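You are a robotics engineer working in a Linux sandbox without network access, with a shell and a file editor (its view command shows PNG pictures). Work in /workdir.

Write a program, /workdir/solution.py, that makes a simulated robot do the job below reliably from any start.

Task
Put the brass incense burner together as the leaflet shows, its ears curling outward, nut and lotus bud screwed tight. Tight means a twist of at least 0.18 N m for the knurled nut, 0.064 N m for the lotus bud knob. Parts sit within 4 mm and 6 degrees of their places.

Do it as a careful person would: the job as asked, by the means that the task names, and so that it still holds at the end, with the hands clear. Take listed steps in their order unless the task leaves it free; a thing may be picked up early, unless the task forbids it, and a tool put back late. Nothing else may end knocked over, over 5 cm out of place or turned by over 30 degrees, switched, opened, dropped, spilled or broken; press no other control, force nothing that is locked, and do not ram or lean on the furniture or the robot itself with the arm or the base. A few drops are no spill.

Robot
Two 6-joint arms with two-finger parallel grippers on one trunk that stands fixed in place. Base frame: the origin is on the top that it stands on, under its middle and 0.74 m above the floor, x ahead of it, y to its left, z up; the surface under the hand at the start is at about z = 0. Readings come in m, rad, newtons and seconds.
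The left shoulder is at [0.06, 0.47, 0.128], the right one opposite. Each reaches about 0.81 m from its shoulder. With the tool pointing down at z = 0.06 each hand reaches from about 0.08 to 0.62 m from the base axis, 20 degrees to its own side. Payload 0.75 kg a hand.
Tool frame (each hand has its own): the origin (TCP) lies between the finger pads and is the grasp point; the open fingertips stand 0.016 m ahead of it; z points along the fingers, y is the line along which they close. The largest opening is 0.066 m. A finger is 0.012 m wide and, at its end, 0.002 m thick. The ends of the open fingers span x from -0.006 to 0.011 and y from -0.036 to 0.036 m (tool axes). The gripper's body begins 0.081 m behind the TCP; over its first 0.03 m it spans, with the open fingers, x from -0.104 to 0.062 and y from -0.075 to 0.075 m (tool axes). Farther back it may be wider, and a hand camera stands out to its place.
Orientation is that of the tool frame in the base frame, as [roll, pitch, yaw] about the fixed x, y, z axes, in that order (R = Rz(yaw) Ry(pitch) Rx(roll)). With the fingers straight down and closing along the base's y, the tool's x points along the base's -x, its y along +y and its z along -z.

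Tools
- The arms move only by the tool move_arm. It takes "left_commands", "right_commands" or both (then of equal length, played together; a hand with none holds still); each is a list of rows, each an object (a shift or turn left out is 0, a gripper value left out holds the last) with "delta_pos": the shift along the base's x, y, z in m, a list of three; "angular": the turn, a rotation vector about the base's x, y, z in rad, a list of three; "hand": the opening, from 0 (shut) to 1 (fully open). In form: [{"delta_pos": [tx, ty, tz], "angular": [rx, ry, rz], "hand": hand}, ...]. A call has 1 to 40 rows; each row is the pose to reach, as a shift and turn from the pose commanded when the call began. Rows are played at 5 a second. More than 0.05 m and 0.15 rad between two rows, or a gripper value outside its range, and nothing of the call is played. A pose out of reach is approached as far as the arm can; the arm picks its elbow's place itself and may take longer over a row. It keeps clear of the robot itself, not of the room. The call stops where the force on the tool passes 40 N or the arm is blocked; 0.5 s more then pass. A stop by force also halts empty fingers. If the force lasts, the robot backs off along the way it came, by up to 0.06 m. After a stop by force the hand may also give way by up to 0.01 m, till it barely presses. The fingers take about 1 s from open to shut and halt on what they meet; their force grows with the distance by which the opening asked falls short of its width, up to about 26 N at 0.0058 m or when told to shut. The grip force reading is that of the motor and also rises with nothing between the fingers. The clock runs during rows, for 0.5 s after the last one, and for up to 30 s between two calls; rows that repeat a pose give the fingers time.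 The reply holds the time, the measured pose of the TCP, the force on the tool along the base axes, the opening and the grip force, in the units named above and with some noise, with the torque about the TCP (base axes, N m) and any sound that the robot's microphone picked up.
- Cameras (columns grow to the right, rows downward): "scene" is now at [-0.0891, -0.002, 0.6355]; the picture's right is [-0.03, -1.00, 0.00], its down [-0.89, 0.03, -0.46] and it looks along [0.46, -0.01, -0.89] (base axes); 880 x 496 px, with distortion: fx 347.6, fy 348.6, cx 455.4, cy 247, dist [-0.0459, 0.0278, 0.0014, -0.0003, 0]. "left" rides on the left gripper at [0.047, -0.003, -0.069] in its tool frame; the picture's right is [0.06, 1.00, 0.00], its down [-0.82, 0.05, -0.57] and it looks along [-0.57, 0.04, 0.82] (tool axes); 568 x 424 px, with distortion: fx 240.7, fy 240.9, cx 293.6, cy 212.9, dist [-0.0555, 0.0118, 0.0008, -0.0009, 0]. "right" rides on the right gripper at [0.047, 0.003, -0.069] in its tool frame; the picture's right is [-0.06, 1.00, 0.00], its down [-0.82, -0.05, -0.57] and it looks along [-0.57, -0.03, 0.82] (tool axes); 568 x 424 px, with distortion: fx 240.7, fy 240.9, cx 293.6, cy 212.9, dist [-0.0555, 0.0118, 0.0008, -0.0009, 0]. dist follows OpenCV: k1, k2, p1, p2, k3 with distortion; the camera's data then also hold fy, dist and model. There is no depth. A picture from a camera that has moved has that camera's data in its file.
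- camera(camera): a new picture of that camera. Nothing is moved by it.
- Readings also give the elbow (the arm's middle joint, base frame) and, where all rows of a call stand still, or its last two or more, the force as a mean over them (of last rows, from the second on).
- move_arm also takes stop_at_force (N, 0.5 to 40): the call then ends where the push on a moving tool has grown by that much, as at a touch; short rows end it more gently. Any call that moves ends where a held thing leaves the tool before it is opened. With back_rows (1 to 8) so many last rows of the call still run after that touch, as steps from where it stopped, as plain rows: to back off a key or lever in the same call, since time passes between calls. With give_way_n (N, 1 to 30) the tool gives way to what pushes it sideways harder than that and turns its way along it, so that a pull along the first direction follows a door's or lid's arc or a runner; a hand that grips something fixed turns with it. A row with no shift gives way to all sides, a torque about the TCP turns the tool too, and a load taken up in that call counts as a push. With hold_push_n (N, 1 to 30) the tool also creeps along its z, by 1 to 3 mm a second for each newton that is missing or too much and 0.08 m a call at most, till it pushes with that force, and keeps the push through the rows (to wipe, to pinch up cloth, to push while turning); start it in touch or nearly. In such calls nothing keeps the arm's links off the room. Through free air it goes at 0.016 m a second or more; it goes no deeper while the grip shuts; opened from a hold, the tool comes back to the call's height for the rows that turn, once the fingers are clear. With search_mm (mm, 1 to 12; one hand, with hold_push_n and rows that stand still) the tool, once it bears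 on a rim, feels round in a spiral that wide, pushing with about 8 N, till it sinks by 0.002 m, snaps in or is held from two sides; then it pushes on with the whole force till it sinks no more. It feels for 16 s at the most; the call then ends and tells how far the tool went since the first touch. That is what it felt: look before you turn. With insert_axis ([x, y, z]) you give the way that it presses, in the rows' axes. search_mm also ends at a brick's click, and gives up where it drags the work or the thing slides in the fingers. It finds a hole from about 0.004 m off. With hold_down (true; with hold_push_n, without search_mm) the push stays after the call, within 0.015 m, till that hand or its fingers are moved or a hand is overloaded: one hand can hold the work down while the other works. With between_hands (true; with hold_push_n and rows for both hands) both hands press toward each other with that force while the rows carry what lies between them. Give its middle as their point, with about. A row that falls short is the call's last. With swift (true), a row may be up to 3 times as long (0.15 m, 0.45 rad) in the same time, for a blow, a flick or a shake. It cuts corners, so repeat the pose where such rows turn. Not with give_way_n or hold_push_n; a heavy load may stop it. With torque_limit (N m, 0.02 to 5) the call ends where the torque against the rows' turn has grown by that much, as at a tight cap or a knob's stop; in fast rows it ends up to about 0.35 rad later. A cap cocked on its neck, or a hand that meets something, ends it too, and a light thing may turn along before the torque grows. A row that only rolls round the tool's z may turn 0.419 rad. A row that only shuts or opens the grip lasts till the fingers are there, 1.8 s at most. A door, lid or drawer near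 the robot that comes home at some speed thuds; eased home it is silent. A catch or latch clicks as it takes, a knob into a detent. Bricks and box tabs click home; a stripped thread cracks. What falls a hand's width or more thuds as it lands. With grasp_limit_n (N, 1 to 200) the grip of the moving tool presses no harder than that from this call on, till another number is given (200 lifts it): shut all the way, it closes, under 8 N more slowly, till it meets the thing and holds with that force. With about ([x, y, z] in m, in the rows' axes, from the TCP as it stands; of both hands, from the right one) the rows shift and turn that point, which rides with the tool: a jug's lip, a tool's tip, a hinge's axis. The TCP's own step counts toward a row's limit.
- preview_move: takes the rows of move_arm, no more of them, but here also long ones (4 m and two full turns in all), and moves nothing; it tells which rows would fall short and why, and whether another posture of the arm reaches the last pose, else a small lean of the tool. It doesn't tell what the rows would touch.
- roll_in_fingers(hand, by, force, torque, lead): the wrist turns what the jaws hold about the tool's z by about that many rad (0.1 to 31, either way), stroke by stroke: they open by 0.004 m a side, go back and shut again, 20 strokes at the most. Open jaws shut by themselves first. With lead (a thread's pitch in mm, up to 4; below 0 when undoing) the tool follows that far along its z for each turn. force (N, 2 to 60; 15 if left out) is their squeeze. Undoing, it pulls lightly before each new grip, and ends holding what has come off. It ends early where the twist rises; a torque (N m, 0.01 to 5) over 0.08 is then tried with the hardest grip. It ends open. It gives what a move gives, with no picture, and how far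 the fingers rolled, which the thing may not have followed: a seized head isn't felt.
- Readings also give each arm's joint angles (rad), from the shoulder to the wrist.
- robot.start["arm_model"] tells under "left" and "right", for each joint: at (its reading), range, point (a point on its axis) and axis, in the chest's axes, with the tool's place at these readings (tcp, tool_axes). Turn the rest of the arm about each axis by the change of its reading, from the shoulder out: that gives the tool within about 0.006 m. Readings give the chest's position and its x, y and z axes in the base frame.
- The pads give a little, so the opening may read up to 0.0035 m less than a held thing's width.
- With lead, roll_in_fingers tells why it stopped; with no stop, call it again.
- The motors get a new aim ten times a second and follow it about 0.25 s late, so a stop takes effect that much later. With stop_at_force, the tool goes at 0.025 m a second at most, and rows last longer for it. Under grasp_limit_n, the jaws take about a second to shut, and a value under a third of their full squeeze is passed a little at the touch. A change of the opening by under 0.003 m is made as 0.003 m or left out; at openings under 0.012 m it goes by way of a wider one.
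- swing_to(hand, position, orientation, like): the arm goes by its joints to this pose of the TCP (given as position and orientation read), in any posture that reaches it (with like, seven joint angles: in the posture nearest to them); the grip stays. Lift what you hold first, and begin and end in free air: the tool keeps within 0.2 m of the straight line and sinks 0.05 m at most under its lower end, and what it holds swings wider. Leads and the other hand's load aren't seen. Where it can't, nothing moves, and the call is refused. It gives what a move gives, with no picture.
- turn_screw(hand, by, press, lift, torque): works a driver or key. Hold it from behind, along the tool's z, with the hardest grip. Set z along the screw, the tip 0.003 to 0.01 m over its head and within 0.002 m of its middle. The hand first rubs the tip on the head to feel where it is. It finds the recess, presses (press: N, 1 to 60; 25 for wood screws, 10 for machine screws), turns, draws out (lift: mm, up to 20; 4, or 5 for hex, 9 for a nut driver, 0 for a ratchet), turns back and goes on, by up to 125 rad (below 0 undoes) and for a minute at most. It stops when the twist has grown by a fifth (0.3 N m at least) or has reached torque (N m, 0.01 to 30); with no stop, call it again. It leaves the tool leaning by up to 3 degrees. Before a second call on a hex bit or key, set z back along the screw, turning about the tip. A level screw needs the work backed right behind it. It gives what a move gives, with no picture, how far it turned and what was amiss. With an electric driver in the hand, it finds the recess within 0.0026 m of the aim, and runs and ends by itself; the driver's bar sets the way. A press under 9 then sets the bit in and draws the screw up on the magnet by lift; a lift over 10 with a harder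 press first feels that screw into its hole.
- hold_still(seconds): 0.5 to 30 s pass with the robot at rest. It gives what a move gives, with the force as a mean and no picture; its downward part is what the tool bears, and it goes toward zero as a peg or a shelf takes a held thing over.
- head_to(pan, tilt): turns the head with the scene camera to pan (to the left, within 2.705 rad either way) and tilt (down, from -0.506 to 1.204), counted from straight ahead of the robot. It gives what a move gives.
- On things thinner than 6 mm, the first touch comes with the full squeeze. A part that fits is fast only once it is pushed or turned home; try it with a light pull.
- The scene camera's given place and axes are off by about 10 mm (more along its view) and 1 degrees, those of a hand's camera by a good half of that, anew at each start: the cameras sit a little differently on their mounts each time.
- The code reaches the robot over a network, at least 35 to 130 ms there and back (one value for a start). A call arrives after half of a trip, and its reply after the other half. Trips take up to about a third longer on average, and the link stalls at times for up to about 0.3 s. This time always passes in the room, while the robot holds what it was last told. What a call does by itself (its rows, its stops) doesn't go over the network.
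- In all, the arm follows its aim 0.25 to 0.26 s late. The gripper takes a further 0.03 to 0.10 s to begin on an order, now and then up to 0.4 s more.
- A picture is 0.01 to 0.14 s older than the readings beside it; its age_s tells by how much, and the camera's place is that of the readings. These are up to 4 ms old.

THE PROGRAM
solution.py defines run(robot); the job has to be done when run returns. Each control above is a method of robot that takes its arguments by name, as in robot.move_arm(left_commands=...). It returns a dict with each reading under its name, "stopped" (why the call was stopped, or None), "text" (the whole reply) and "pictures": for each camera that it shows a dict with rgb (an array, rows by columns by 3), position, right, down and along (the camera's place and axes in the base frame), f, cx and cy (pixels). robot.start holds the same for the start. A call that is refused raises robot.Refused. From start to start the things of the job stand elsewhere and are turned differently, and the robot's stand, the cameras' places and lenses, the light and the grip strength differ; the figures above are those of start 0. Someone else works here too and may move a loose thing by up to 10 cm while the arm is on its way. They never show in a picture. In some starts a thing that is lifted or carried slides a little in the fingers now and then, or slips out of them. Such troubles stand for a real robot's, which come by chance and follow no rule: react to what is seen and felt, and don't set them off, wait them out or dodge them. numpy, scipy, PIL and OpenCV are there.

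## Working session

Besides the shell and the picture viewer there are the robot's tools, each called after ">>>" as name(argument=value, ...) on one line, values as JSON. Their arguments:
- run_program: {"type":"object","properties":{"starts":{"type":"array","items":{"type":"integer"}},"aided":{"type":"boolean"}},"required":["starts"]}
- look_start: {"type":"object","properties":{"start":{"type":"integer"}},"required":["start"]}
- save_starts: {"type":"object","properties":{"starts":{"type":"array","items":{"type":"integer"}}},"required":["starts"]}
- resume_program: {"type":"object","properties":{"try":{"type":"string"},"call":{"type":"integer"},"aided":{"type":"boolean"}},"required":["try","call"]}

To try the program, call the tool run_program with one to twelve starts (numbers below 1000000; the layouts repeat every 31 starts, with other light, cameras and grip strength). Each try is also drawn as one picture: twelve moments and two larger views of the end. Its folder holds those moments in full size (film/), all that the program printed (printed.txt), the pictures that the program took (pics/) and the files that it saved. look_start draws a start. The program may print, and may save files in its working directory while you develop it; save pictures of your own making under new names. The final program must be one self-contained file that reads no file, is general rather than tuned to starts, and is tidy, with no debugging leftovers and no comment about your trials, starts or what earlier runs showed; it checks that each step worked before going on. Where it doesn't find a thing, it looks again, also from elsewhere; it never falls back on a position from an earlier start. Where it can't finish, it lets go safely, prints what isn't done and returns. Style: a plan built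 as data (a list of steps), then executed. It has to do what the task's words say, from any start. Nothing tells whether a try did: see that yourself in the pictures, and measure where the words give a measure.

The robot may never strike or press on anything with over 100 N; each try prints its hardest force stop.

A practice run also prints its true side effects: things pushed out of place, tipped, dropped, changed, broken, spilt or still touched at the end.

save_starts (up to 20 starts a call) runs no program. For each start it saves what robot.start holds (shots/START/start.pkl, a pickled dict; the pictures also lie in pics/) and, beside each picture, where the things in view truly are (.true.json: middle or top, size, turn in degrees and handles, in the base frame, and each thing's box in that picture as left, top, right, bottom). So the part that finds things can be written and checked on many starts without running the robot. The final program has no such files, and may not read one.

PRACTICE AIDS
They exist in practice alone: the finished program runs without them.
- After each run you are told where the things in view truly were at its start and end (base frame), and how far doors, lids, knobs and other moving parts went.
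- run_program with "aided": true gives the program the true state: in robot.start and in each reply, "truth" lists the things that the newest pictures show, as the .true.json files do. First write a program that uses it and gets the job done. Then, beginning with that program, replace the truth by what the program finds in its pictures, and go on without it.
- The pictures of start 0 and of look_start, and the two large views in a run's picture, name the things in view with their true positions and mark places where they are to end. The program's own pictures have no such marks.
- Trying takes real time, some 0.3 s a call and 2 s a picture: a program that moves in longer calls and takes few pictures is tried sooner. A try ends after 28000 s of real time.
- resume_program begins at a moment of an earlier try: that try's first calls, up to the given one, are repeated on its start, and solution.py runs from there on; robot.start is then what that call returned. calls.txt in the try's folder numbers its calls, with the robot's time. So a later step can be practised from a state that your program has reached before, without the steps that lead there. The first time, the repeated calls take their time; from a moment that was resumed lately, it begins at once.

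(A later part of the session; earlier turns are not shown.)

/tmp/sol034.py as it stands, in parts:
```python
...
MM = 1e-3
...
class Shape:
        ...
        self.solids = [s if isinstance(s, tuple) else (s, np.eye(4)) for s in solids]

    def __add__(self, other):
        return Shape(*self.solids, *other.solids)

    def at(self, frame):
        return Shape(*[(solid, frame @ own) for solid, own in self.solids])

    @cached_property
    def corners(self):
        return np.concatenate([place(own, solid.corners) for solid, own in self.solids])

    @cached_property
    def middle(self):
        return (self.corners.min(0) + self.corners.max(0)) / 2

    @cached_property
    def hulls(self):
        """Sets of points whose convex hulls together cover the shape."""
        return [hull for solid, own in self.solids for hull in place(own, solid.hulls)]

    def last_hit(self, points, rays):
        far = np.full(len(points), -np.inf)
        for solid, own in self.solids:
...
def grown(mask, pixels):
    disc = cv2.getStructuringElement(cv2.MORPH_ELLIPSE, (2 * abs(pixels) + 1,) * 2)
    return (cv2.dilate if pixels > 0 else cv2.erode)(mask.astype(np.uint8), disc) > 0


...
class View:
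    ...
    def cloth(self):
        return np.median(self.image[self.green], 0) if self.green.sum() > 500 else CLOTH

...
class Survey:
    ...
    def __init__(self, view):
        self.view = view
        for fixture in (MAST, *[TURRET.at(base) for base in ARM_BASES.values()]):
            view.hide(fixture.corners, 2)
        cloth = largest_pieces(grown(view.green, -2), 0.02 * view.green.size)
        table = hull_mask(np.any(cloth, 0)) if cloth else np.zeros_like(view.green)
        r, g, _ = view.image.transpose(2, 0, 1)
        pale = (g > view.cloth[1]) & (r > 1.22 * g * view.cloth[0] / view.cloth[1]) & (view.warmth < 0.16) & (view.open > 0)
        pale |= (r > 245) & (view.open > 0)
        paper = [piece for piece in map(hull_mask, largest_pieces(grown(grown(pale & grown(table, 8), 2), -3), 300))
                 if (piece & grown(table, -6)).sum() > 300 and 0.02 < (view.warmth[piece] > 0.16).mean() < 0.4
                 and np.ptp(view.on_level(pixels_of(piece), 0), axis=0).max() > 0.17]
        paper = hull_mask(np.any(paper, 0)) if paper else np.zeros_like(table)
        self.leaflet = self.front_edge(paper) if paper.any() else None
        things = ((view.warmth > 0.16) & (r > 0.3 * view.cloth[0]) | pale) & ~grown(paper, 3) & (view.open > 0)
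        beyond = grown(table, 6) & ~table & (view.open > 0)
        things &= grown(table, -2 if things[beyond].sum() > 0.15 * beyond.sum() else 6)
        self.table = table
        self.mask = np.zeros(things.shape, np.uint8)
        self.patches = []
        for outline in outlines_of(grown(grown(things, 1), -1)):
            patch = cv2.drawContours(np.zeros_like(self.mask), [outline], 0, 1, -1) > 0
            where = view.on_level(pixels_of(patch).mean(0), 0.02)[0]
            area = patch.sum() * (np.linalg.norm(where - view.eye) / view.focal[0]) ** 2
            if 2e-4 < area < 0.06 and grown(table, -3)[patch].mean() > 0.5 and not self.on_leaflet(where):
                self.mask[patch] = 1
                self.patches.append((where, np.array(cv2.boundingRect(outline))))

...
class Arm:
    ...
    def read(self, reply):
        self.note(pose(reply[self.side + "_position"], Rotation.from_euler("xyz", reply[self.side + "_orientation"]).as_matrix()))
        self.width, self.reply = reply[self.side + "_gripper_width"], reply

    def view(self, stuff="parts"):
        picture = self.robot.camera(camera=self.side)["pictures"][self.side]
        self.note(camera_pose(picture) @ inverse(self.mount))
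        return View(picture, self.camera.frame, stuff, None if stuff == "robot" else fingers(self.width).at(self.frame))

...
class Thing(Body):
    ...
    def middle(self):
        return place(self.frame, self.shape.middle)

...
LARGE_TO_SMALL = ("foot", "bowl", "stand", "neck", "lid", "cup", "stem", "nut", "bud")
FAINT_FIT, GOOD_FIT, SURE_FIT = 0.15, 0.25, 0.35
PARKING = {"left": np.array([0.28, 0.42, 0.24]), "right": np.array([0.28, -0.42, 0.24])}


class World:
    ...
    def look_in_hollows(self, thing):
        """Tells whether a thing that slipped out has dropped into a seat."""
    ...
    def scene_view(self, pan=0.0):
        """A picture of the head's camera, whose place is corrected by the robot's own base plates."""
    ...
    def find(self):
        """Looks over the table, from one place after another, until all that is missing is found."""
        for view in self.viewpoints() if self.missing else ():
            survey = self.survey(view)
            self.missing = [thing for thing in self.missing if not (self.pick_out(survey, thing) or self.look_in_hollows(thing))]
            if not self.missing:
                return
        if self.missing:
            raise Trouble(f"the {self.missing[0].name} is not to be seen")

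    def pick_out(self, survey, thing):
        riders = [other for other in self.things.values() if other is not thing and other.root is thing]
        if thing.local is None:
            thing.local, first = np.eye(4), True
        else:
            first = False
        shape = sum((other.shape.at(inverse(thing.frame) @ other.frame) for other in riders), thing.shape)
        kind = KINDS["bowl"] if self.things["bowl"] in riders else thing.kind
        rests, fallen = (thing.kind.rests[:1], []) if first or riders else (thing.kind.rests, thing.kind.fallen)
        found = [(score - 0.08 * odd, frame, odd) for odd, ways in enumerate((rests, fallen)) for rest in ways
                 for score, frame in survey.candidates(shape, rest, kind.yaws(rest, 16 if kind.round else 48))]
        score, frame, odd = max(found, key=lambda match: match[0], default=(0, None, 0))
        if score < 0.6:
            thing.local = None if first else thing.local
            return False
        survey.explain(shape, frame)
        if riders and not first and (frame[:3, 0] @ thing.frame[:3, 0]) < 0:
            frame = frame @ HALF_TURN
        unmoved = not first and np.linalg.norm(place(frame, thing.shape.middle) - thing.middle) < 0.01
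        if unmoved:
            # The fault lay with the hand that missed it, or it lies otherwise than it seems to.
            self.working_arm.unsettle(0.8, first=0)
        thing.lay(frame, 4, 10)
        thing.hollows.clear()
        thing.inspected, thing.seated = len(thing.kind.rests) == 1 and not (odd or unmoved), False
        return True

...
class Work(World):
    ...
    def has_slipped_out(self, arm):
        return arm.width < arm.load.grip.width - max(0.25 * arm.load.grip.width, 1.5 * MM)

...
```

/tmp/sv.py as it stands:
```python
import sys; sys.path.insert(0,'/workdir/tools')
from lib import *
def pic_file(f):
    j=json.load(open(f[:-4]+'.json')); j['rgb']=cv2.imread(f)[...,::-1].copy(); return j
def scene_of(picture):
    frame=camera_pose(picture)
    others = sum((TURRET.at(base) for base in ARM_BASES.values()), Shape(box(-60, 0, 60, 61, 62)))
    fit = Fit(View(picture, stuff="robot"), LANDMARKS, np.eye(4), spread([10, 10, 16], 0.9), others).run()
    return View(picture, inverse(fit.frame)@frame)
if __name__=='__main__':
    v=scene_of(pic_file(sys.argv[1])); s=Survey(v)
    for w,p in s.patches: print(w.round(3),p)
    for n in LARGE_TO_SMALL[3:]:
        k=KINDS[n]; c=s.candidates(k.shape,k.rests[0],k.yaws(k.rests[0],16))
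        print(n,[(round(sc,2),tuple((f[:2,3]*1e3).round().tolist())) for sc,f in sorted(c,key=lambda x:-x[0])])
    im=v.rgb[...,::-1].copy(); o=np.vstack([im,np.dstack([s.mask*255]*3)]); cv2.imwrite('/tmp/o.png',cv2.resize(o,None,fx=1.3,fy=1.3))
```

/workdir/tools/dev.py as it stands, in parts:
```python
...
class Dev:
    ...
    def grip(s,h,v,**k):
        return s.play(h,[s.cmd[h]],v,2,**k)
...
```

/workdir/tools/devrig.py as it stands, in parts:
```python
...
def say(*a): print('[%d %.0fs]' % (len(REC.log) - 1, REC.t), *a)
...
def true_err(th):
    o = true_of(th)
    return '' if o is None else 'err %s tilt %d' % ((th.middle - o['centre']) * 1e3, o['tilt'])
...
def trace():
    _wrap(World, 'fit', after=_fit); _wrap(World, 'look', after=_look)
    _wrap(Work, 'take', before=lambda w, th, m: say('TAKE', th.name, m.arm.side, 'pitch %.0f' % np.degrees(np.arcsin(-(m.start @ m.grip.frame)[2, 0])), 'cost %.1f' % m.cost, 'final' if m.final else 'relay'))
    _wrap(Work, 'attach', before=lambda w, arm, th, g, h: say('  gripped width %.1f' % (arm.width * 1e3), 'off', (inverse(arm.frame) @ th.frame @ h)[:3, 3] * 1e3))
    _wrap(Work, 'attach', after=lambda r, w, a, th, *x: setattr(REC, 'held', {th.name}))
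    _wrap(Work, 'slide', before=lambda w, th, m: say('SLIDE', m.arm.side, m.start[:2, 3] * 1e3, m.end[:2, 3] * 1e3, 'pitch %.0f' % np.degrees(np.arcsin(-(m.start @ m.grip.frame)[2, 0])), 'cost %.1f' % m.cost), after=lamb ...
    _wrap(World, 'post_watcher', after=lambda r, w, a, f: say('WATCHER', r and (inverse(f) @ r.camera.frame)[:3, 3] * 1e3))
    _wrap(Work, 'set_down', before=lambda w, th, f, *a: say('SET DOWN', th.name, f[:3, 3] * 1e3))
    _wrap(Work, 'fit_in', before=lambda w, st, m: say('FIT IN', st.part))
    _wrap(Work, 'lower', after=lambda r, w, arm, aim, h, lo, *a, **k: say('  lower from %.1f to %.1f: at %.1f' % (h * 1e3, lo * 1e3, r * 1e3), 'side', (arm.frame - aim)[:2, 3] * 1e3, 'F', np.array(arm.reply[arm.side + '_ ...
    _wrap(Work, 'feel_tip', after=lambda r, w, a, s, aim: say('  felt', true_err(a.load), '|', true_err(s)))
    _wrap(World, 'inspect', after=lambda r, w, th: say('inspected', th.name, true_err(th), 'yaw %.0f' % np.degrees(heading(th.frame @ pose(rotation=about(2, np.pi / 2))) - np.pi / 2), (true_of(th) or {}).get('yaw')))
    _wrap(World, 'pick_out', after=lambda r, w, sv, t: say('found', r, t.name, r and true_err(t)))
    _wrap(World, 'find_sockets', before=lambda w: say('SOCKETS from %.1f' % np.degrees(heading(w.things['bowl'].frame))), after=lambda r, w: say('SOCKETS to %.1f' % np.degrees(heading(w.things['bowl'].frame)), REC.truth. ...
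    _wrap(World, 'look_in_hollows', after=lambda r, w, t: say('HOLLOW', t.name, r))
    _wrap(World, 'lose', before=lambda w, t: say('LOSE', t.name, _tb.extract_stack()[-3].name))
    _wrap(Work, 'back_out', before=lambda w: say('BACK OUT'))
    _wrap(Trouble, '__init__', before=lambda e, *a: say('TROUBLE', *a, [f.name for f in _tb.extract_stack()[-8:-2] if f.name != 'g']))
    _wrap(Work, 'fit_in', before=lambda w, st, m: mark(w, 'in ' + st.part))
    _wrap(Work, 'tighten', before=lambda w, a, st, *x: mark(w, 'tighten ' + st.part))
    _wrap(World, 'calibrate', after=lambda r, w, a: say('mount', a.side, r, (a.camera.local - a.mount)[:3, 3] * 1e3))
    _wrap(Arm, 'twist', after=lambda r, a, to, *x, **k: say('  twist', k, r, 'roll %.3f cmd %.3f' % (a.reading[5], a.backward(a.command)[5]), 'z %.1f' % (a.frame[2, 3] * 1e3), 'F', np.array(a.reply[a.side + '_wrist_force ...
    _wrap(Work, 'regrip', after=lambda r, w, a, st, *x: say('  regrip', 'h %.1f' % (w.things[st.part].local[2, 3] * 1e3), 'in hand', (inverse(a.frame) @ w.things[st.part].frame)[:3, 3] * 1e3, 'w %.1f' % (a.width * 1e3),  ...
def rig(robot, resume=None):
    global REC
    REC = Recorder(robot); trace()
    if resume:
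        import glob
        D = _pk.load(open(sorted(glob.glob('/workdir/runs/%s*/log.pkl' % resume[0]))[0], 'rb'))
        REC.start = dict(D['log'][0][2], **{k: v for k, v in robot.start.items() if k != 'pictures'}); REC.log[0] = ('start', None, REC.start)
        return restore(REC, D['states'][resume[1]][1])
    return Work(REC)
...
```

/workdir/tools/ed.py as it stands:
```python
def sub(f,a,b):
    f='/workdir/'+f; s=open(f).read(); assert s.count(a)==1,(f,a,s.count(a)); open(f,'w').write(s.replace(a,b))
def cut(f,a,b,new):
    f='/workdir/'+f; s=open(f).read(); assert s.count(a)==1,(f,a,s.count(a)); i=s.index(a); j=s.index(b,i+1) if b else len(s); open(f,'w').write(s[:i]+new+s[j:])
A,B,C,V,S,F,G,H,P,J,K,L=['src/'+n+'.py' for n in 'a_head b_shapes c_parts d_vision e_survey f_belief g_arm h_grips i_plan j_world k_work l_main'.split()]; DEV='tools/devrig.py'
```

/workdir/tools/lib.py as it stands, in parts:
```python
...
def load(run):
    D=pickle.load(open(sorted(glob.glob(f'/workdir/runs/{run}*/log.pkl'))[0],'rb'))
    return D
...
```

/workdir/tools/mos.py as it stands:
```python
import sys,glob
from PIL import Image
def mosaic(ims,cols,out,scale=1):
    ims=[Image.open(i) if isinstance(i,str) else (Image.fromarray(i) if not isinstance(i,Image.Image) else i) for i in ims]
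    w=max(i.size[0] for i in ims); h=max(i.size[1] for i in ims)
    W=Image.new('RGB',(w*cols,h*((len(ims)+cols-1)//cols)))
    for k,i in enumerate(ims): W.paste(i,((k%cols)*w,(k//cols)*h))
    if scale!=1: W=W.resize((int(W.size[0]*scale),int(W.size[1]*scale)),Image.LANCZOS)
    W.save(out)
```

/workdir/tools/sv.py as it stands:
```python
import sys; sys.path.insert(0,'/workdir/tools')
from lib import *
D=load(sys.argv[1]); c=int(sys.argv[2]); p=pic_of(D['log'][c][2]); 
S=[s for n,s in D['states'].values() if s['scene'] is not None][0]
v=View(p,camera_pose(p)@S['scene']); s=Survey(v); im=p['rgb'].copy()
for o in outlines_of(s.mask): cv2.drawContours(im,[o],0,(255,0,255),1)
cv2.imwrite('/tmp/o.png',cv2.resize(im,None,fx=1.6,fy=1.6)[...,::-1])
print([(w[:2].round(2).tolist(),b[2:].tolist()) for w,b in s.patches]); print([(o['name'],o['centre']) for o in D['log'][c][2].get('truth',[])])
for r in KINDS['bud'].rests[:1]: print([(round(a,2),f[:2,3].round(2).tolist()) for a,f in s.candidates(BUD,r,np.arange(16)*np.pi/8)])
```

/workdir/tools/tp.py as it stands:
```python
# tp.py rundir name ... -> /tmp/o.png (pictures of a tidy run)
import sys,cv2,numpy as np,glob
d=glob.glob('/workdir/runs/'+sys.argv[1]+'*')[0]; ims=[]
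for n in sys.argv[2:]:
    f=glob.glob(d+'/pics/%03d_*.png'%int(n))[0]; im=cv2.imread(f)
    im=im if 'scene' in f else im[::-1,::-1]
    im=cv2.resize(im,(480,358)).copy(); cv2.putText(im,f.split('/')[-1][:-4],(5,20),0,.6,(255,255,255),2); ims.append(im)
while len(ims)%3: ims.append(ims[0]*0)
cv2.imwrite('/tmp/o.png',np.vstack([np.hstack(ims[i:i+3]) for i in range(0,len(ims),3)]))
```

View /tmp/o.png

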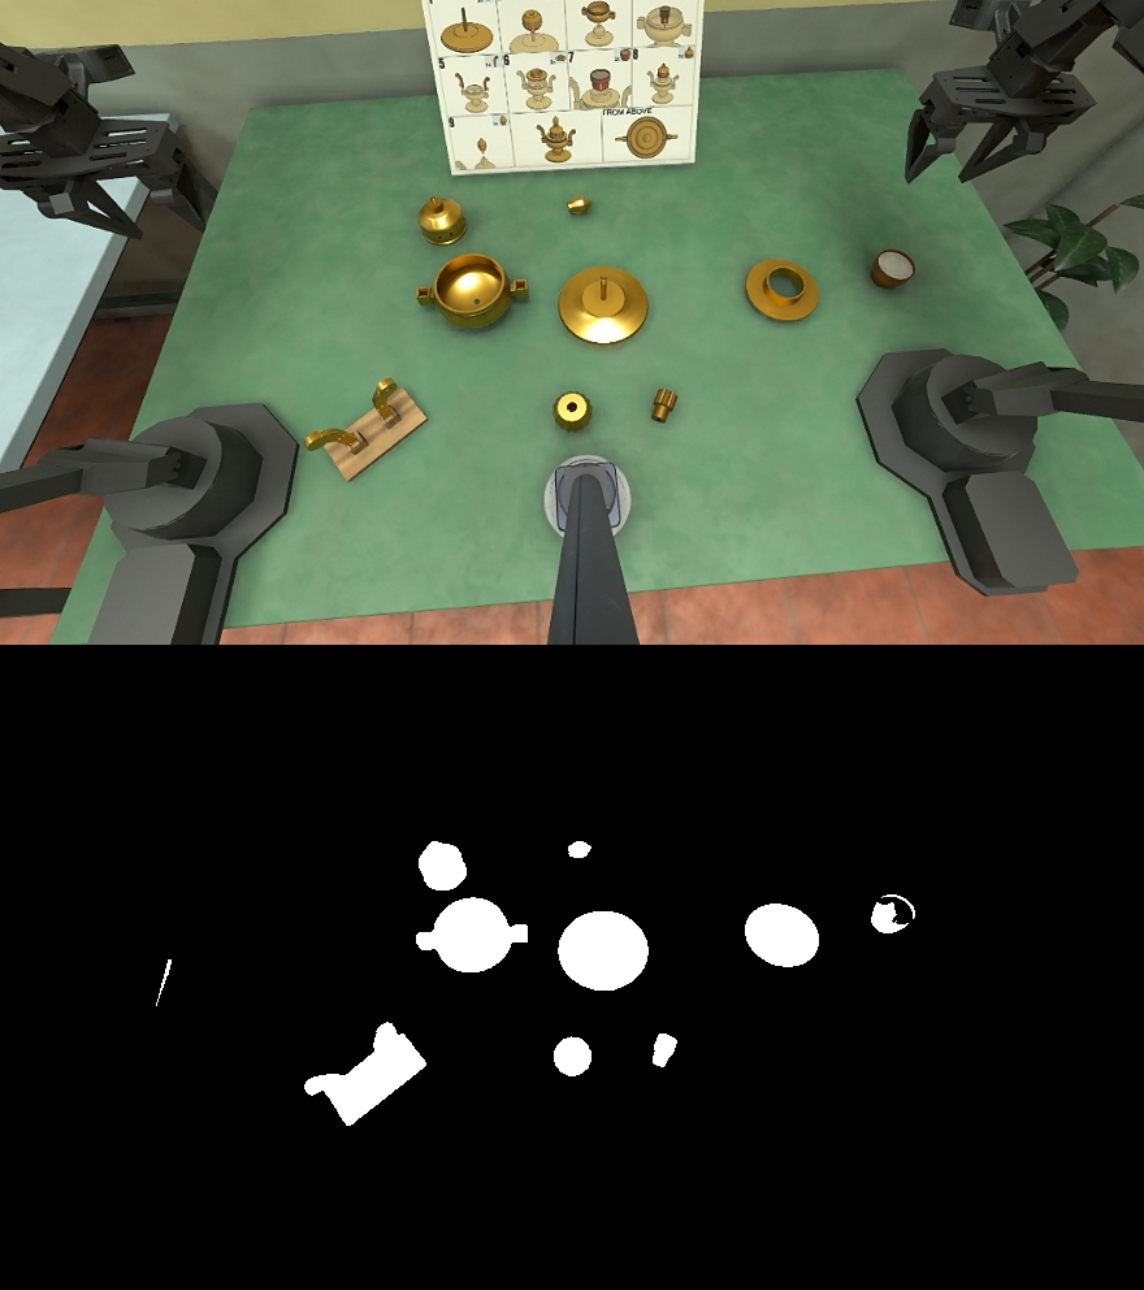

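```bash
cd /workdir; ls runs/034_start191/pics | grep png | tail -14 | tr '\n' ' '; sed -n '124,186p' runs/034_start191/calls.txt | awk '{printf "%s:%s:%s ", $1, $2, $4}' | fold -w 220; python tools/tp.py 034_start191 $(ls runs/034_start191/pics | grep png | tail -9 | cut -c1-3 | sed 's/^0*//')
```

```text
133_right.png 144_scene.png 145_scene.png 147_right.png 149_right.png 151_right.png 153_right.png 156_right.png 159_right.png 163_right.png 172_scene.png 174_right.png 177_right.png 183_right.png 124:204.0:camera 125:207.3:camera 126:210.3:move_arm 127:210.4:camera 128:214.5:move_arm 129:214.6:camera 130:216.3:move_arm 131:216.3:camera 132:217.6:move_arm 133:217.7:camera 134:219.3:move_arm 135:219.4:camera 136:22
1.3:move_arm 137:223.1:move_arm 138:223.1:camera 139:233.5:move_arm 140:235.5:move_arm 141:235.6:camera 142:237.9:move_arm 143:238.9:move_arm 144:239.8:swing_to 145:240.7:move_arm 146:243.2:move_arm 147:244.0:swing_to 14
8:248.1:move_arm 149:248.2:camera 150:255.8:move_arm 151:255.9:camera 152:258.6:move_arm 153:260.0:move_arm 154:260.1:camera 155:262.6:move_arm 156:263.6:move_arm 157:264.6:move_arm 158:265.5:move_arm 159:265.6:camera 16
0:268.1:move_arm 161:269.1:move_arm 162:270.0:move_arm 163:271.7:move_arm 164:273.4:move_arm 165:274.8:move_arm 166:276.0:move_arm 167:277.4:move_arm 168:279.2:move_arm 169:280.8:move_arm 170:283.3:move_arm 171:284.5:mov
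e_arm 172:286.1:move_arm 173:288.0:move_arm 174:291.2:move_arm 175:292.4:move_arm 176:293.4:move_arm 177:294.4:move_arm 178:295.4:move_arm 179:296.3:move_arm 180:297.3:move_arm 181:298.1:swing_to 182:299.1:move_arm 183:3
00.6:move_arm 184:303.0:move_arm 185:303.8:swing_to 186:308.0:move_arm 
```

View /tmp/o.png

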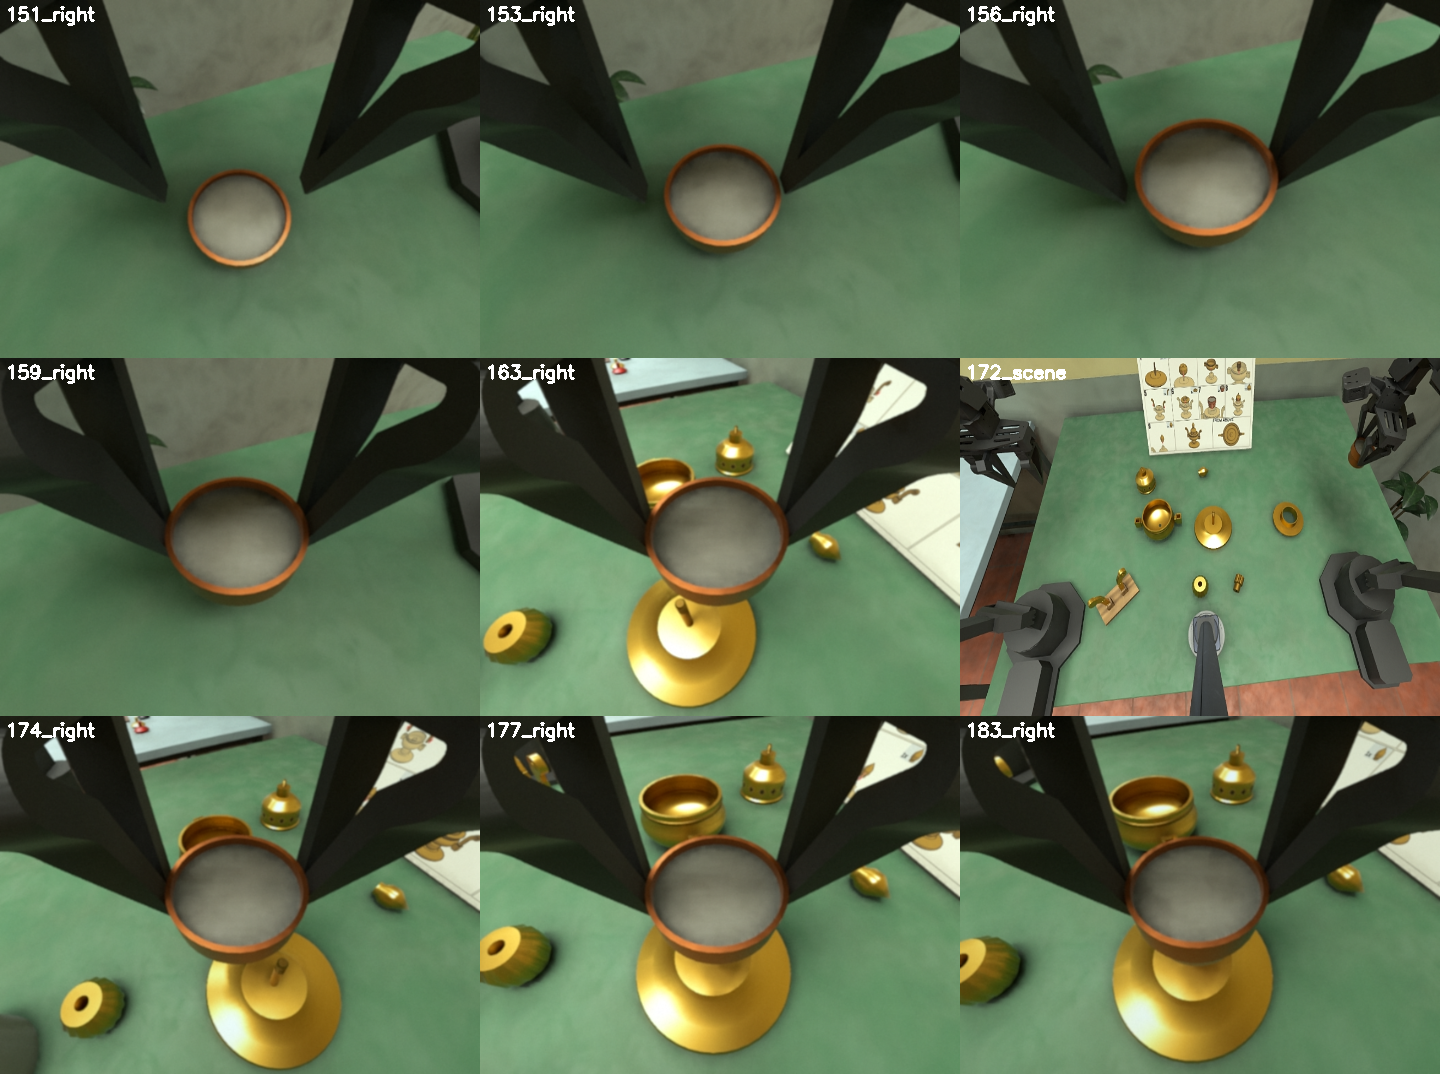

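```bash
cd /workdir; python - <<'E'
import sys; sys.path.insert(0,'tools')
from lib import *
for d in sorted(glob.glob('runs/02[2-9]_*')+glob.glob('runs/03[0-3]_*')):
    if not glob.glob(d+'/log.pkl'): continue
    try: D=pickle.load(open(d+'/log.pkl','rb'))
    except Exception as e: continue
    L=D['log']
    for i,(n,k,r) in enumerate(L):
        if n=='move_arm' and 'left the' in (r.get('stopped') or '')+'' or n=='move_arm' and 'held thing' in (r.get('stopped') or ''):
            side='left' if 'left_commands' in k else 'right'
            W=[(L[j][0][:2],round(L[j][2][side+'_gripper_width']*1e3,1)) for j in range(i-2,min(i+5,len(L))) if side+'_gripper_width' in L[j][2]]
            print(d[5:],i,W)
E
grep -h "has slipped out" runs/0[23]*/printed.txt | cut -c1-160 | head -20
```

```text
024_start14 223 [('mo', 25.3), ('mo', 0.0), ('sw', 0.0), ('mo', 0.0), ('mo', 0.0), ('sw', 0.0)]
024_start14 386 [('mo', 0.0), ('sw', 0.0), ('mo', 0.0), ('mo', 0.0), ('sw', 0.0)]
024_start2 26 [('mo', 7.7), ('mo', 0.0), ('sw', 0.0), ('mo', 0.0), ('mo', 38.0), ('mo', 38.0)]
024_start8 24 [('mo', 7.6), ('mo', 0.0), ('sw', 0.0), ('mo', 0.0), ('mo', 0.0), ('sw', 0.0)]
024_start8 54 [('mo', 7.6), ('mo', 0.0), ('sw', 0.0), ('mo', 0.0), ('mo', 0.0), ('sw', 0.0)]
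024_start8 84 [('mo', 7.6), ('mo', 0.0), ('sw', 0.0), ('mo', 0.0), ('mo', 0.0), ('sw', 0.0)]
025_start46 100 [('mo', 24.8), ('mo', 0.0), ('sw', 0.0), ('mo', 0.0), ('mo', 0.0), ('sw', 0.0)]
025_start46 156 [('mo', 21.2), ('mo', 0.0), ('sw', 0.0), ('mo', 0.0), ('mo', 38.0), ('mo', 38.0)]
025_start53 35 [('mo', 7.9), ('mo', 0.0), ('sw', 0.0), ('mo', 0.0), ('mo', 0.0), ('sw', 0.0)]
026_start38 179 [('mo', 25.1), ('mo', 0.0), ('sw', 0.0), ('mo', 0.0), ('mo', 0.0), ('sw', 0.0)]
026_start38 578 [('mo', 25.5), ('mo', 0.0), ('sw', 0.0), ('mo', 0.0), ('mo', 38.0), ('mo', 38.0)]
026_start39 24 [('mo', 7.6), ('mo', 0.0), ('sw', 0.0), ('mo', 0.0), ('mo', 0.0), ('sw', 0.0)]
027_start81 648 [('mo', 20.7), ('mo', 0.0), ('sw', 0.0), ('mo', 0.0), ('mo', 38.1), ('mo', 38.1)]
029_start100 42 [('mo', 48.8), ('mo', 0.0), ('sw', 0.0), ('mo', 0.0), ('mo', 0.0), ('sw', 0.0)]
029_start100 103 [('mo', 25.2), ('mo', 0.0), ('sw', 0.0), ('mo', 0.0), ('mo', 0.0), ('sw', 0.0)]
031_start113 336 [('mo', 7.0), ('mo', 7.0), ('mo', 0.0), ('sw', 0.0), ('mo', 0.0), ('mo', 37.9), ('mo', 37.9)]
031_start116 46 [('mo', 49.1), ('mo', 0.0), ('sw', 0.0), ('mo', 0.0), ('mo', 38.1), ('mo', 38.1)]
031_start137 730 [('mo', 12.4), ('mo', 0.0), ('sw', 0.0), ('mo', 0.0), ('mo', 0.0), ('sw', 0.0)]
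033_start151 493 [('mo', 25.5), ('mo', 0.0), ('sw', 0.0), ('mo', 0.0), ('mo', 0.0), ('sw', 0.0)]
033_start156 534 [('mo', 55.6), ('mo', 0.0), ('sw', 0.0), ('mo', 0.0), ('mo', 38.1), ('mo', 38.1)]
033_start160 85 [('mo', 25.2), ('mo', 0.0), ('sw', 0.0), ('mo', 0.0), ('mo', 38.0), ('mo', 38.0)]
033_start160 430 [('mo', 53.6), ('mo', 0.0), ('sw', 0.0), ('mo', 0.0), ('mo', 0.0), ('sw', 0.0)]
033_start167 516 [('mo', 24.9), ('mo', 0.0), ('sw', 0.0), ('mo', 0.0), ('mo', 38.1), ('mo', 38.1)]
033_start167 701 [('mo', 25.1), ('mo', 0.0), ('sw', 0.0), ('mo', 0.0), ('mo', 38.1), ('mo', 38.1)]
Stopped: the stem has slipped out. Not done: stem, bowl, nut, first ear, second ear, neck, cup, lid, bud.
```

```bash
cd /workdir/tools; python - <<'E'
from ed import *
sub(K,'return arm.width < arm.load.grip.width - max(0.25 * arm.load.grip.width, 1.5 * MM)','return arm.width < 0.5 * arm.load.grip.width')
sub(V,'''    @cached_property
    def tints(self):''','''    @cached_property
    def lighting(self):
        """How bright the cloth is around each pixel, shadows included."""
        level, weight = (cv2.GaussianBlur(np.float32(a), (0, 0), 12) for a in (self.image[..., 1] * self.green, self.green))
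        return (level + 0.02 * self.cloth[1]) / (weight + 0.02)

    @cached_property
    def tints(self):''')
sub(S,'''        pale = (g > view.cloth[1]) & (r > 1.22 * g * view.cloth[0] / view.cloth[1]) & (view.warmth < 0.16) & (view.open > 0)
        pale |= (r > 245) & (view.open > 0)
''','''        grey = (r > 1.22 * g * view.cloth[0] / view.cloth[1]) & (view.warmth < 0.16)
        pale = (grey & (g > view.cloth[1]) | (r > 245)) & (view.open > 0)
''')
sub(S,'''        things = ((view.warmth > 0.16) & (r > 0.3 * view.cloth[0]) | pale) & ~grown(paper, 3) & (view.open > 0)
''','''        things = (view.warmth > 0.16) & (r > 0.3 * view.cloth[0]) | pale | grey & (g > 0.9 * view.lighting)
        things &= ~grown(paper, 3) & (view.open > 0)
''')
sub(J,'''            self.missing = [thing for thing in self.missing if not (self.pick_out(survey, thing) or self.look_in_hollows(thing))]
''','''            unsure = [thing for thing in self.missing if not self.pick_out(survey, thing, SURE_MATCH)]
            self.missing = [thing for thing in unsure if not (self.pick_out(survey, thing, FAIR_MATCH) or self.look_in_hollows(thing))]
''')
sub(J,'def pick_out(self, survey, thing):\n','def pick_out(self, survey, thing, least):\n        """Gives a thing the patch that its silhouette matches best, if that is well enough."""\n')
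sub(J,'if score < 0.6:','if score < least:')
sub(J,'FAINT_FIT, GOOD_FIT, SURE_FIT = 0.15, 0.25, 0.35\n','FAINT_FIT, GOOD_FIT, SURE_FIT = 0.15, 0.25, 0.35\nFAIR_MATCH, SURE_MATCH = 0.6, 0.8\n')
sub(DEV,"after=lambda r, w, sv, t: say('found', r, t.name, r and true_err(t)))","after=lambda r, w, sv, t, least: say('found', least, r, t.name, r and true_err(t)))")
E
cd ..; cat > /tmp/sv2.py <<'E'
import sys; sys.path.insert(0,'/workdir/tools'); sys.path.insert(0,'/tmp')
import lib
from lib import *
from sv import pic_file
from multiprocessing import Pool
OLD={}; exec(open('/tmp/sol034.py').read(),OLD)
NEW=vars(lib)
START=pickle.load(open('/workdir/shots/0/start.pkl','rb'))
def go(G,pic):
    class R:
        start=START
        def camera(camera): return {'pictures':{'scene':pic}}
    w=G['Work'](R); w.missing=[w.things[n] for n in LARGE_TO_SMALL]
    v=w.scene_view(); w.viewpoints=lambda:[v]; sc={}
    S=G['Survey']; f=S.candidates
    def cand(s,shape,rest,yaws):
        c=f(s,shape,rest,yaws); k=sorted([x[0] for x in c])[::-1]+[0,0]; sc['last']=k[:2]; return c
    S.candidates=cand; po=w.pick_out
    def pick(s,t,*a):
        r=po(s,t,*a); sc[t.name]=sc['last']; return r
    w.pick_out=pick
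    try: w.find()
    except G['Trouble']: pass
    S.candidates=f
    return {n:(None if w.things[n].local is None else w.things[n].middle[:2]) for n in LARGE_TO_SMALL},sc
def job(d):
    fs=[f for f in sorted(glob.glob(d+'/pics/*_scene.png')) if '000_' not in f]
    if not fs: return d+' none'
    pic=pic_file(fs[0]); a,sa=go(OLD,pic); b,sb=go(NEW,pic)
    diff=[(n,a[n],b[n]) for n in a if (a[n] is None)!=(b[n] is None) or a[n] is not None and np.linalg.norm(a[n]-b[n])>.004]
    return d[-12:]+' '+' '.join('%s %.2f%s'%(n[:3],sb[n][0],'' if abs(sb[n][0]-sa[n][0])<.02 else '(%.2f)'%sa[n][0]) for n in a)+' '+(str(diff) if diff else '')+str([n for n in b if b[n] is None] or '')
if __name__=='__main__':
    ds=sorted(sum((glob.glob('/workdir/runs/%s*'%a) for a in sys.argv[1:]),[]))
    with Pool(2) as p:
        for o in p.imap(job,ds): print(o,flush=True)
E
time timeout 570 python /tmp/sv2.py 034 033 032 031 028
```

```text
Traceback (most recent call last):
  File "/tmp/sv2.py", line 4, in <module>
    from sv import pic_file
  File "/workdir/tools/sv.py", line 3, in <module>
    D=load(sys.argv[1]); c=int(sys.argv[2]); p=pic_of(D['log'][c][2]);
  File "/workdir/tools/lib.py", line 31, in load
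    D=pickle.load(open(sorted(glob.glob(f'/workdir/runs/{run}*/log.pkl'))[0],'rb'))
                       ~~~~~~~~~~~~~~~~~~~~~~~~~~~~~~~~~~~~~~~~~~~~~~~~~~^^^
IndexError: list index out of range

real	0m0.431s
user	0m0.521s
sys	0m0.061s
```

```bash
cd /workdir; cp /tmp/sv.py /tmp/scn.py; sed -i 's/from sv import/from scn import/' /tmp/sv2.py; rm /tmp/sv.py; time timeout 570 python /tmp/sv2.py 034 033 032 031 028
```

```text
028_start100 foo 0.94 bow 0.91 sta 0.92(0.89) nec 0.96 lid 0.91 cup 0.81 ste 0.89 nut 0.83 bud 0.86(0.81) [('bud', array([0.45, 0.18]), array([0.45, 0.19]))]
028_start101 foo 0.95 bow 0.90 sta 0.92 nec 0.98 lid 0.92 cup 0.93(0.88) ste 0.91 nut 0.85 bud 0.82 [('bud', array([ 0.19, -0.07]), array([ 0.19, -0.07]))]
028_start102 foo 0.96 bow 0.93 sta 0.92(0.90) nec 0.97 lid 0.90 cup 0.93 ste 0.88 nut 0.83 bud 0.85 
028_start103 foo 0.94 bow 0.90 sta 0.93 nec 0.95 lid 0.92 cup 0.89 ste 0.91 nut 0.81 bud 0.84 
028_start104 foo 0.96 bow 0.94 sta 0.94 nec 0.97 lid 0.95 cup 0.94 ste 0.94 nut 0.86 bud 0.91 
028_start105 foo 0.97 bow 0.94 sta 0.94 nec 0.98 lid 0.95 cup 0.94 ste 0.91 nut 0.82 bud 0.88 
028_start106 foo 0.95 bow 0.91 sta 0.92 nec 0.98 lid 0.94 cup 0.94 ste 0.91 nut 0.81 bud 0.88 
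028_start107 foo 0.96 bow 0.92 sta 0.90 nec 0.97 lid 0.93 cup 0.91 ste 0.89 nut 0.82 bud 0.87 
028_start108 foo 0.96 bow 0.94 sta 0.90 nec 0.97 lid 0.93 cup 0.93 ste 0.92 nut 0.85 bud 0.88(0.83) [('bud', array([ 0.45, -0.  ]), array([ 0.45, -0.01]))]
028_start109 foo 0.96 bow 0.91 sta 0.91 nec 0.98 lid 0.95 cup 0.90 ste 0.92 nut 0.82 bud 0.85 
031_start110 foo 0.97 bow 0.93 sta 0.94(0.92) nec 0.97 lid 0.95 cup 0.92(0.90) ste 0.87 nut 0.83 bud 0.86 
031_start111 foo 0.95 bow 0.92 sta 0.91 nec 0.97 lid 0.94 cup 0.92(0.89) ste 0.90 nut 0.81 bud 0.81 
031_start112 foo 0.96 bow 0.93 sta 0.94(0.91) nec 0.96 lid 0.94 cup 0.93 ste 0.87 nut 0.82 bud 0.81 [('bud', array([0.19, 0.14]), array([0.2 , 0.15]))]
031_start113 foo 0.96 bow 0.90 sta 0.94(0.91) nec 0.97 lid 0.95 cup 0.90(0.87) ste 0.92 nut 0.83 bud 0.88 
031_start114 foo 0.96 bow 0.93 sta 0.92 nec 0.98 lid 0.95 cup 0.92 ste 0.90 nut 0.83 bud 0.89(0.86) 
031_start115 foo 0.96 bow 0.91 sta 0.92 nec 0.99 lid 0.94 cup 0.92 ste 0.88 nut 0.83 bud 0.86 
031_start116 foo 0.95 bow 0.92 sta 0.92 nec 0.95 lid 0.92 cup 0.85 ste 0.88 nut 0.60(0.80) bud 0.81(0.77) [('stand', array([ 0.23, -0.35]), array([ 0.23, -0.35])), ('nut', array([0.26, 0.28]), None), ('bud', array([ 0.23, -0.06]), array([0.26, 0.28]))]['nut']
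031_start117 foo 0.96 bow 0.94 sta 0.91 nec 0.97 lid 0.94 cup 0.92 ste 0.91 nut 0.86 bud 0.90(0.87) [('bud', array([0.34, 0.11]), array([0.34, 0.1 ]))]
031_start118 foo 0.95 bow 0.93 sta 0.91 nec 0.96 lid 0.92 cup 0.81(0.79) ste 0.89 nut 0.82 bud 0.90(0.87) 
031_start119 foo 0.97 bow 0.94 sta 0.93 nec 0.97 lid 0.93 cup 0.91(0.75) ste 0.91 nut 0.87 bud 0.85(0.83) 
031_start120 foo 0.95 bow 0.92 sta 0.92 nec 0.96 lid 0.93 cup 0.92(0.89) ste 0.92 nut 0.79 bud 0.83 
031_start137 foo 0.95 bow 0.91 sta 0.90 nec 0.96 lid 0.93 cup 0.94(0.92) ste 0.90 nut 0.78 bud 0.86 
032_start140 foo 0.96 bow 0.91 sta 0.91 nec 0.98 lid 0.94 cup 0.90 ste 0.92 nut 0.84 bud 0.88 
032_start141 foo 0.95 bow 0.92 sta 0.92(0.90) nec 0.96 lid 0.93 cup 0.93 ste 0.88 nut 0.82 bud 0.85 
032_start142 foo 0.94 bow 0.93 sta 0.90 nec 0.97 lid 0.92 cup 0.84(0.81) ste 0.89 nut 0.60(0.77) bud 0.80(0.76) [('nut', array([ 0.1 , -0.02]), array([0.3 , 0.27])), ('bud', array([0.29, 0.26]), array([ 0.1 , -0.02]))]
032_start143 foo 0.95 bow 0.93 sta 0.93(0.91) nec 0.96 lid 0.92 cup 0.95 ste 0.87 nut 0.80 bud 0.80 
032_start144 foo 0.95 bow 0.89 sta 0.94 nec 0.98 lid 0.94 cup 0.91 ste 0.91 nut 0.82 bud 0.86 
032_start145 foo 0.96 bow 0.92 sta 0.91 nec 0.97 lid 0.94 cup 0.88(0.82) ste 0.89 nut 0.76 bud 0.86 
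032_start146 foo 0.96 bow 0.92 sta 0.91 nec 0.97 lid 0.94 cup 0.95(0.92) ste 0.90 nut 0.85 bud 0.87 
032_start147 foo 0.97 bow 0.93 sta 0.94 nec 0.98 lid 0.94 cup 0.88(0.85) ste 0.91 nut 0.62(0.80) bud 0.82 [('nut', array([0.26, 0.28]), array([ 0.23, -0.06])), ('bud', array([ 0.24, -0.06]), array([0.26, 0.28]))]
032_start148 foo 0.97 bow 0.96 sta 0.91(0.89) nec 0.97 lid 0.93 cup 0.89(0.86) ste 0.91 nut 0.87 bud 0.90(0.87) 
032_start149 foo 0.95 bow 0.93 sta 0.92 nec 0.97 lid 0.93 cup 0.87 ste 0.90 nut 0.84 bud 0.90(0.87) 
032_start150 foo 0.95 bow 0.94 sta 0.92 nec 0.95 lid 0.90 cup 0.85 ste 0.89 nut 0.85 bud 0.82 
032_start151 foo 0.94 bow 0.92 sta 0.91 nec 0.95 lid 0.89 cup 0.84(0.80) ste 0.89 nut 0.74 bud 0.81 
033_start143 foo 0.95 bow 0.93 sta 0.93(0.91) nec 0.96 lid 0.92 cup 0.95 ste 0.87 nut 0.80 bud 0.80 
033_start147 foo 0.97 bow 0.93 sta 0.94 nec 0.98 lid 0.94 cup 0.87 ste 0.91 nut 0.62(0.80) bud 0.82 [('nut', array([0.26, 0.28]), array([ 0.23, -0.06])), ('bud', array([ 0.24, -0.06]), array([0.26, 0.28]))]
033_start148 foo 0.97 bow 0.96 sta 0.91(0.89) nec 0.97 lid 0.93 cup 0.89(0.86) ste 0.91 nut 0.87 bud 0.90(0.87) 
033_start151 foo 0.94 bow 0.92 sta 0.91 nec 0.95 lid 0.89 cup 0.84(0.80) ste 0.89 nut 0.74 bud 0.81 
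033_start152 foo 0.95 bow 0.92 sta 0.93 nec 0.97 lid 0.94 cup 0.93(0.91) ste 0.93 nut 0.86 bud 0.87 
033_start153 foo 0.96 bow 0.93 sta 0.94(0.91) nec 0.97 lid 0.95 cup 0.91 ste 0.89 nut 0.82 bud 0.86(0.82) 
033_start154 foo 0.97 bow 0.92 sta 0.92 nec 0.98 lid 0.91 cup 0.93 ste 0.90 nut 0.83(0.80) bud 0.83 
033_start156 foo 0.96 bow 0.91 sta 0.89 nec 0.94 lid 0.92 cup 0.93 ste 0.88 nut 0.81 bud 0.87 
033_start160 foo 0.96 bow 0.94 sta 0.94 nec 0.98 lid 0.93 cup 0.90 ste 0.88 nut 0.84 bud 0.87 
033_start165 foo 0.95 bow 0.90 sta 0.93 nec 0.97 lid 0.93 cup 0.91 ste 0.91 nut 0.81 bud 0.86 
033_start167 foo 0.97 bow 0.94 sta 0.94 nec 0.98 lid 0.95 cup 0.95 ste 0.92 nut 0.78 bud 0.88 
033_start171 foo 0.96 bow 0.91 sta 0.89 nec 0.97 lid 0.91 cup 0.85(0.81) ste 0.90 nut 0.80(0.78) bud 0.82 
034_start180 foo 0.96 bow 0.94 sta 0.92 nec 0.98 lid 0.95 cup 0.93(0.90) ste 0.92 nut 0.88 bud 0.94(0.91) 
034_start181 foo 0.96 bow 0.93 sta 0.92 nec 0.97 lid 0.92 cup 0.90 ste 0.92 nut 0.85 bud 0.82 
034_start182 foo 0.94 bow 0.92 sta 0.92(0.89) nec 0.95 lid 0.90 cup 0.82(0.76) ste 0.89 nut 0.65(0.71) bud 0.80(0.78) [('nut', array([ 0.28, -0.35]), array([ 0.37, -0.34])), ('bud', array([ 0.36, -0.34]), array([ 0.28, -0.35]))]
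034_start183 foo 0.96 bow 0.92 sta 0.92(0.90) nec 0.98 lid 0.94 cup 0.93 ste 0.94 nut 0.88 bud 0.87 
034_start184 foo 0.94 bow 0.92 sta 0.92 nec 0.95 lid 0.92 cup 0.88 ste 0.89 nut 0.82 bud 0.79 [('bud', array([0.34, 0.15]), array([0.35, 0.15]))]
034_start185 foo 0.96 bow 0.88 sta 0.92 nec 0.97 lid 0.91 cup 0.94 ste 0.87 nut 0.81 bud 0.82 
034_start186 foo 0.94 bow 0.90 sta 0.90 nec 0.96 lid 0.92 cup 0.88(0.86) ste 0.89 nut 0.84 bud 0.82(0.79) [('bud', array([0.41, 0.13]), array([0.42, 0.13]))]
034_start187 foo 0.97 bow 0.93 sta 0.90 nec 0.98 lid 0.95 cup 0.93 ste 0.92 nut 0.81 bud 0.89 
034_start188 foo 0.96 bow 0.94 sta 0.90 nec 0.98 lid 0.93 cup 0.93(0.89) ste 0.90 nut 0.87 bud 0.79 
034_start189 foo 0.95 bow 0.91 sta 0.91 nec 0.98 lid 0.92 cup 0.90(0.88) ste 0.89 nut 0.87 bud 0.86 
034_start190 foo 0.95 bow 0.92 sta 0.91(0.88) nec 0.96 lid 0.92 cup 0.87(0.84) ste 0.90 nut 0.78(0.75) bud 0.87 [('bud', array([ 0.3, -0.3]), array([ 0.3, -0.3]))]
034_start191 foo 0.96 bow 0.94 sta 0.93 nec 0.98 lid 0.93 cup 0.88(0.68) ste 0.87(0.61) nut 0.84 bud 0.86 [('cup', array([0.11, 0.01]), array([ 0.29, -0.48])), ('stem', array([ 0.29, -0.47]), array([0.11, 0.01]))]
real	2m12.590s
user	4m11.582s
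sys	0m5.396s
```

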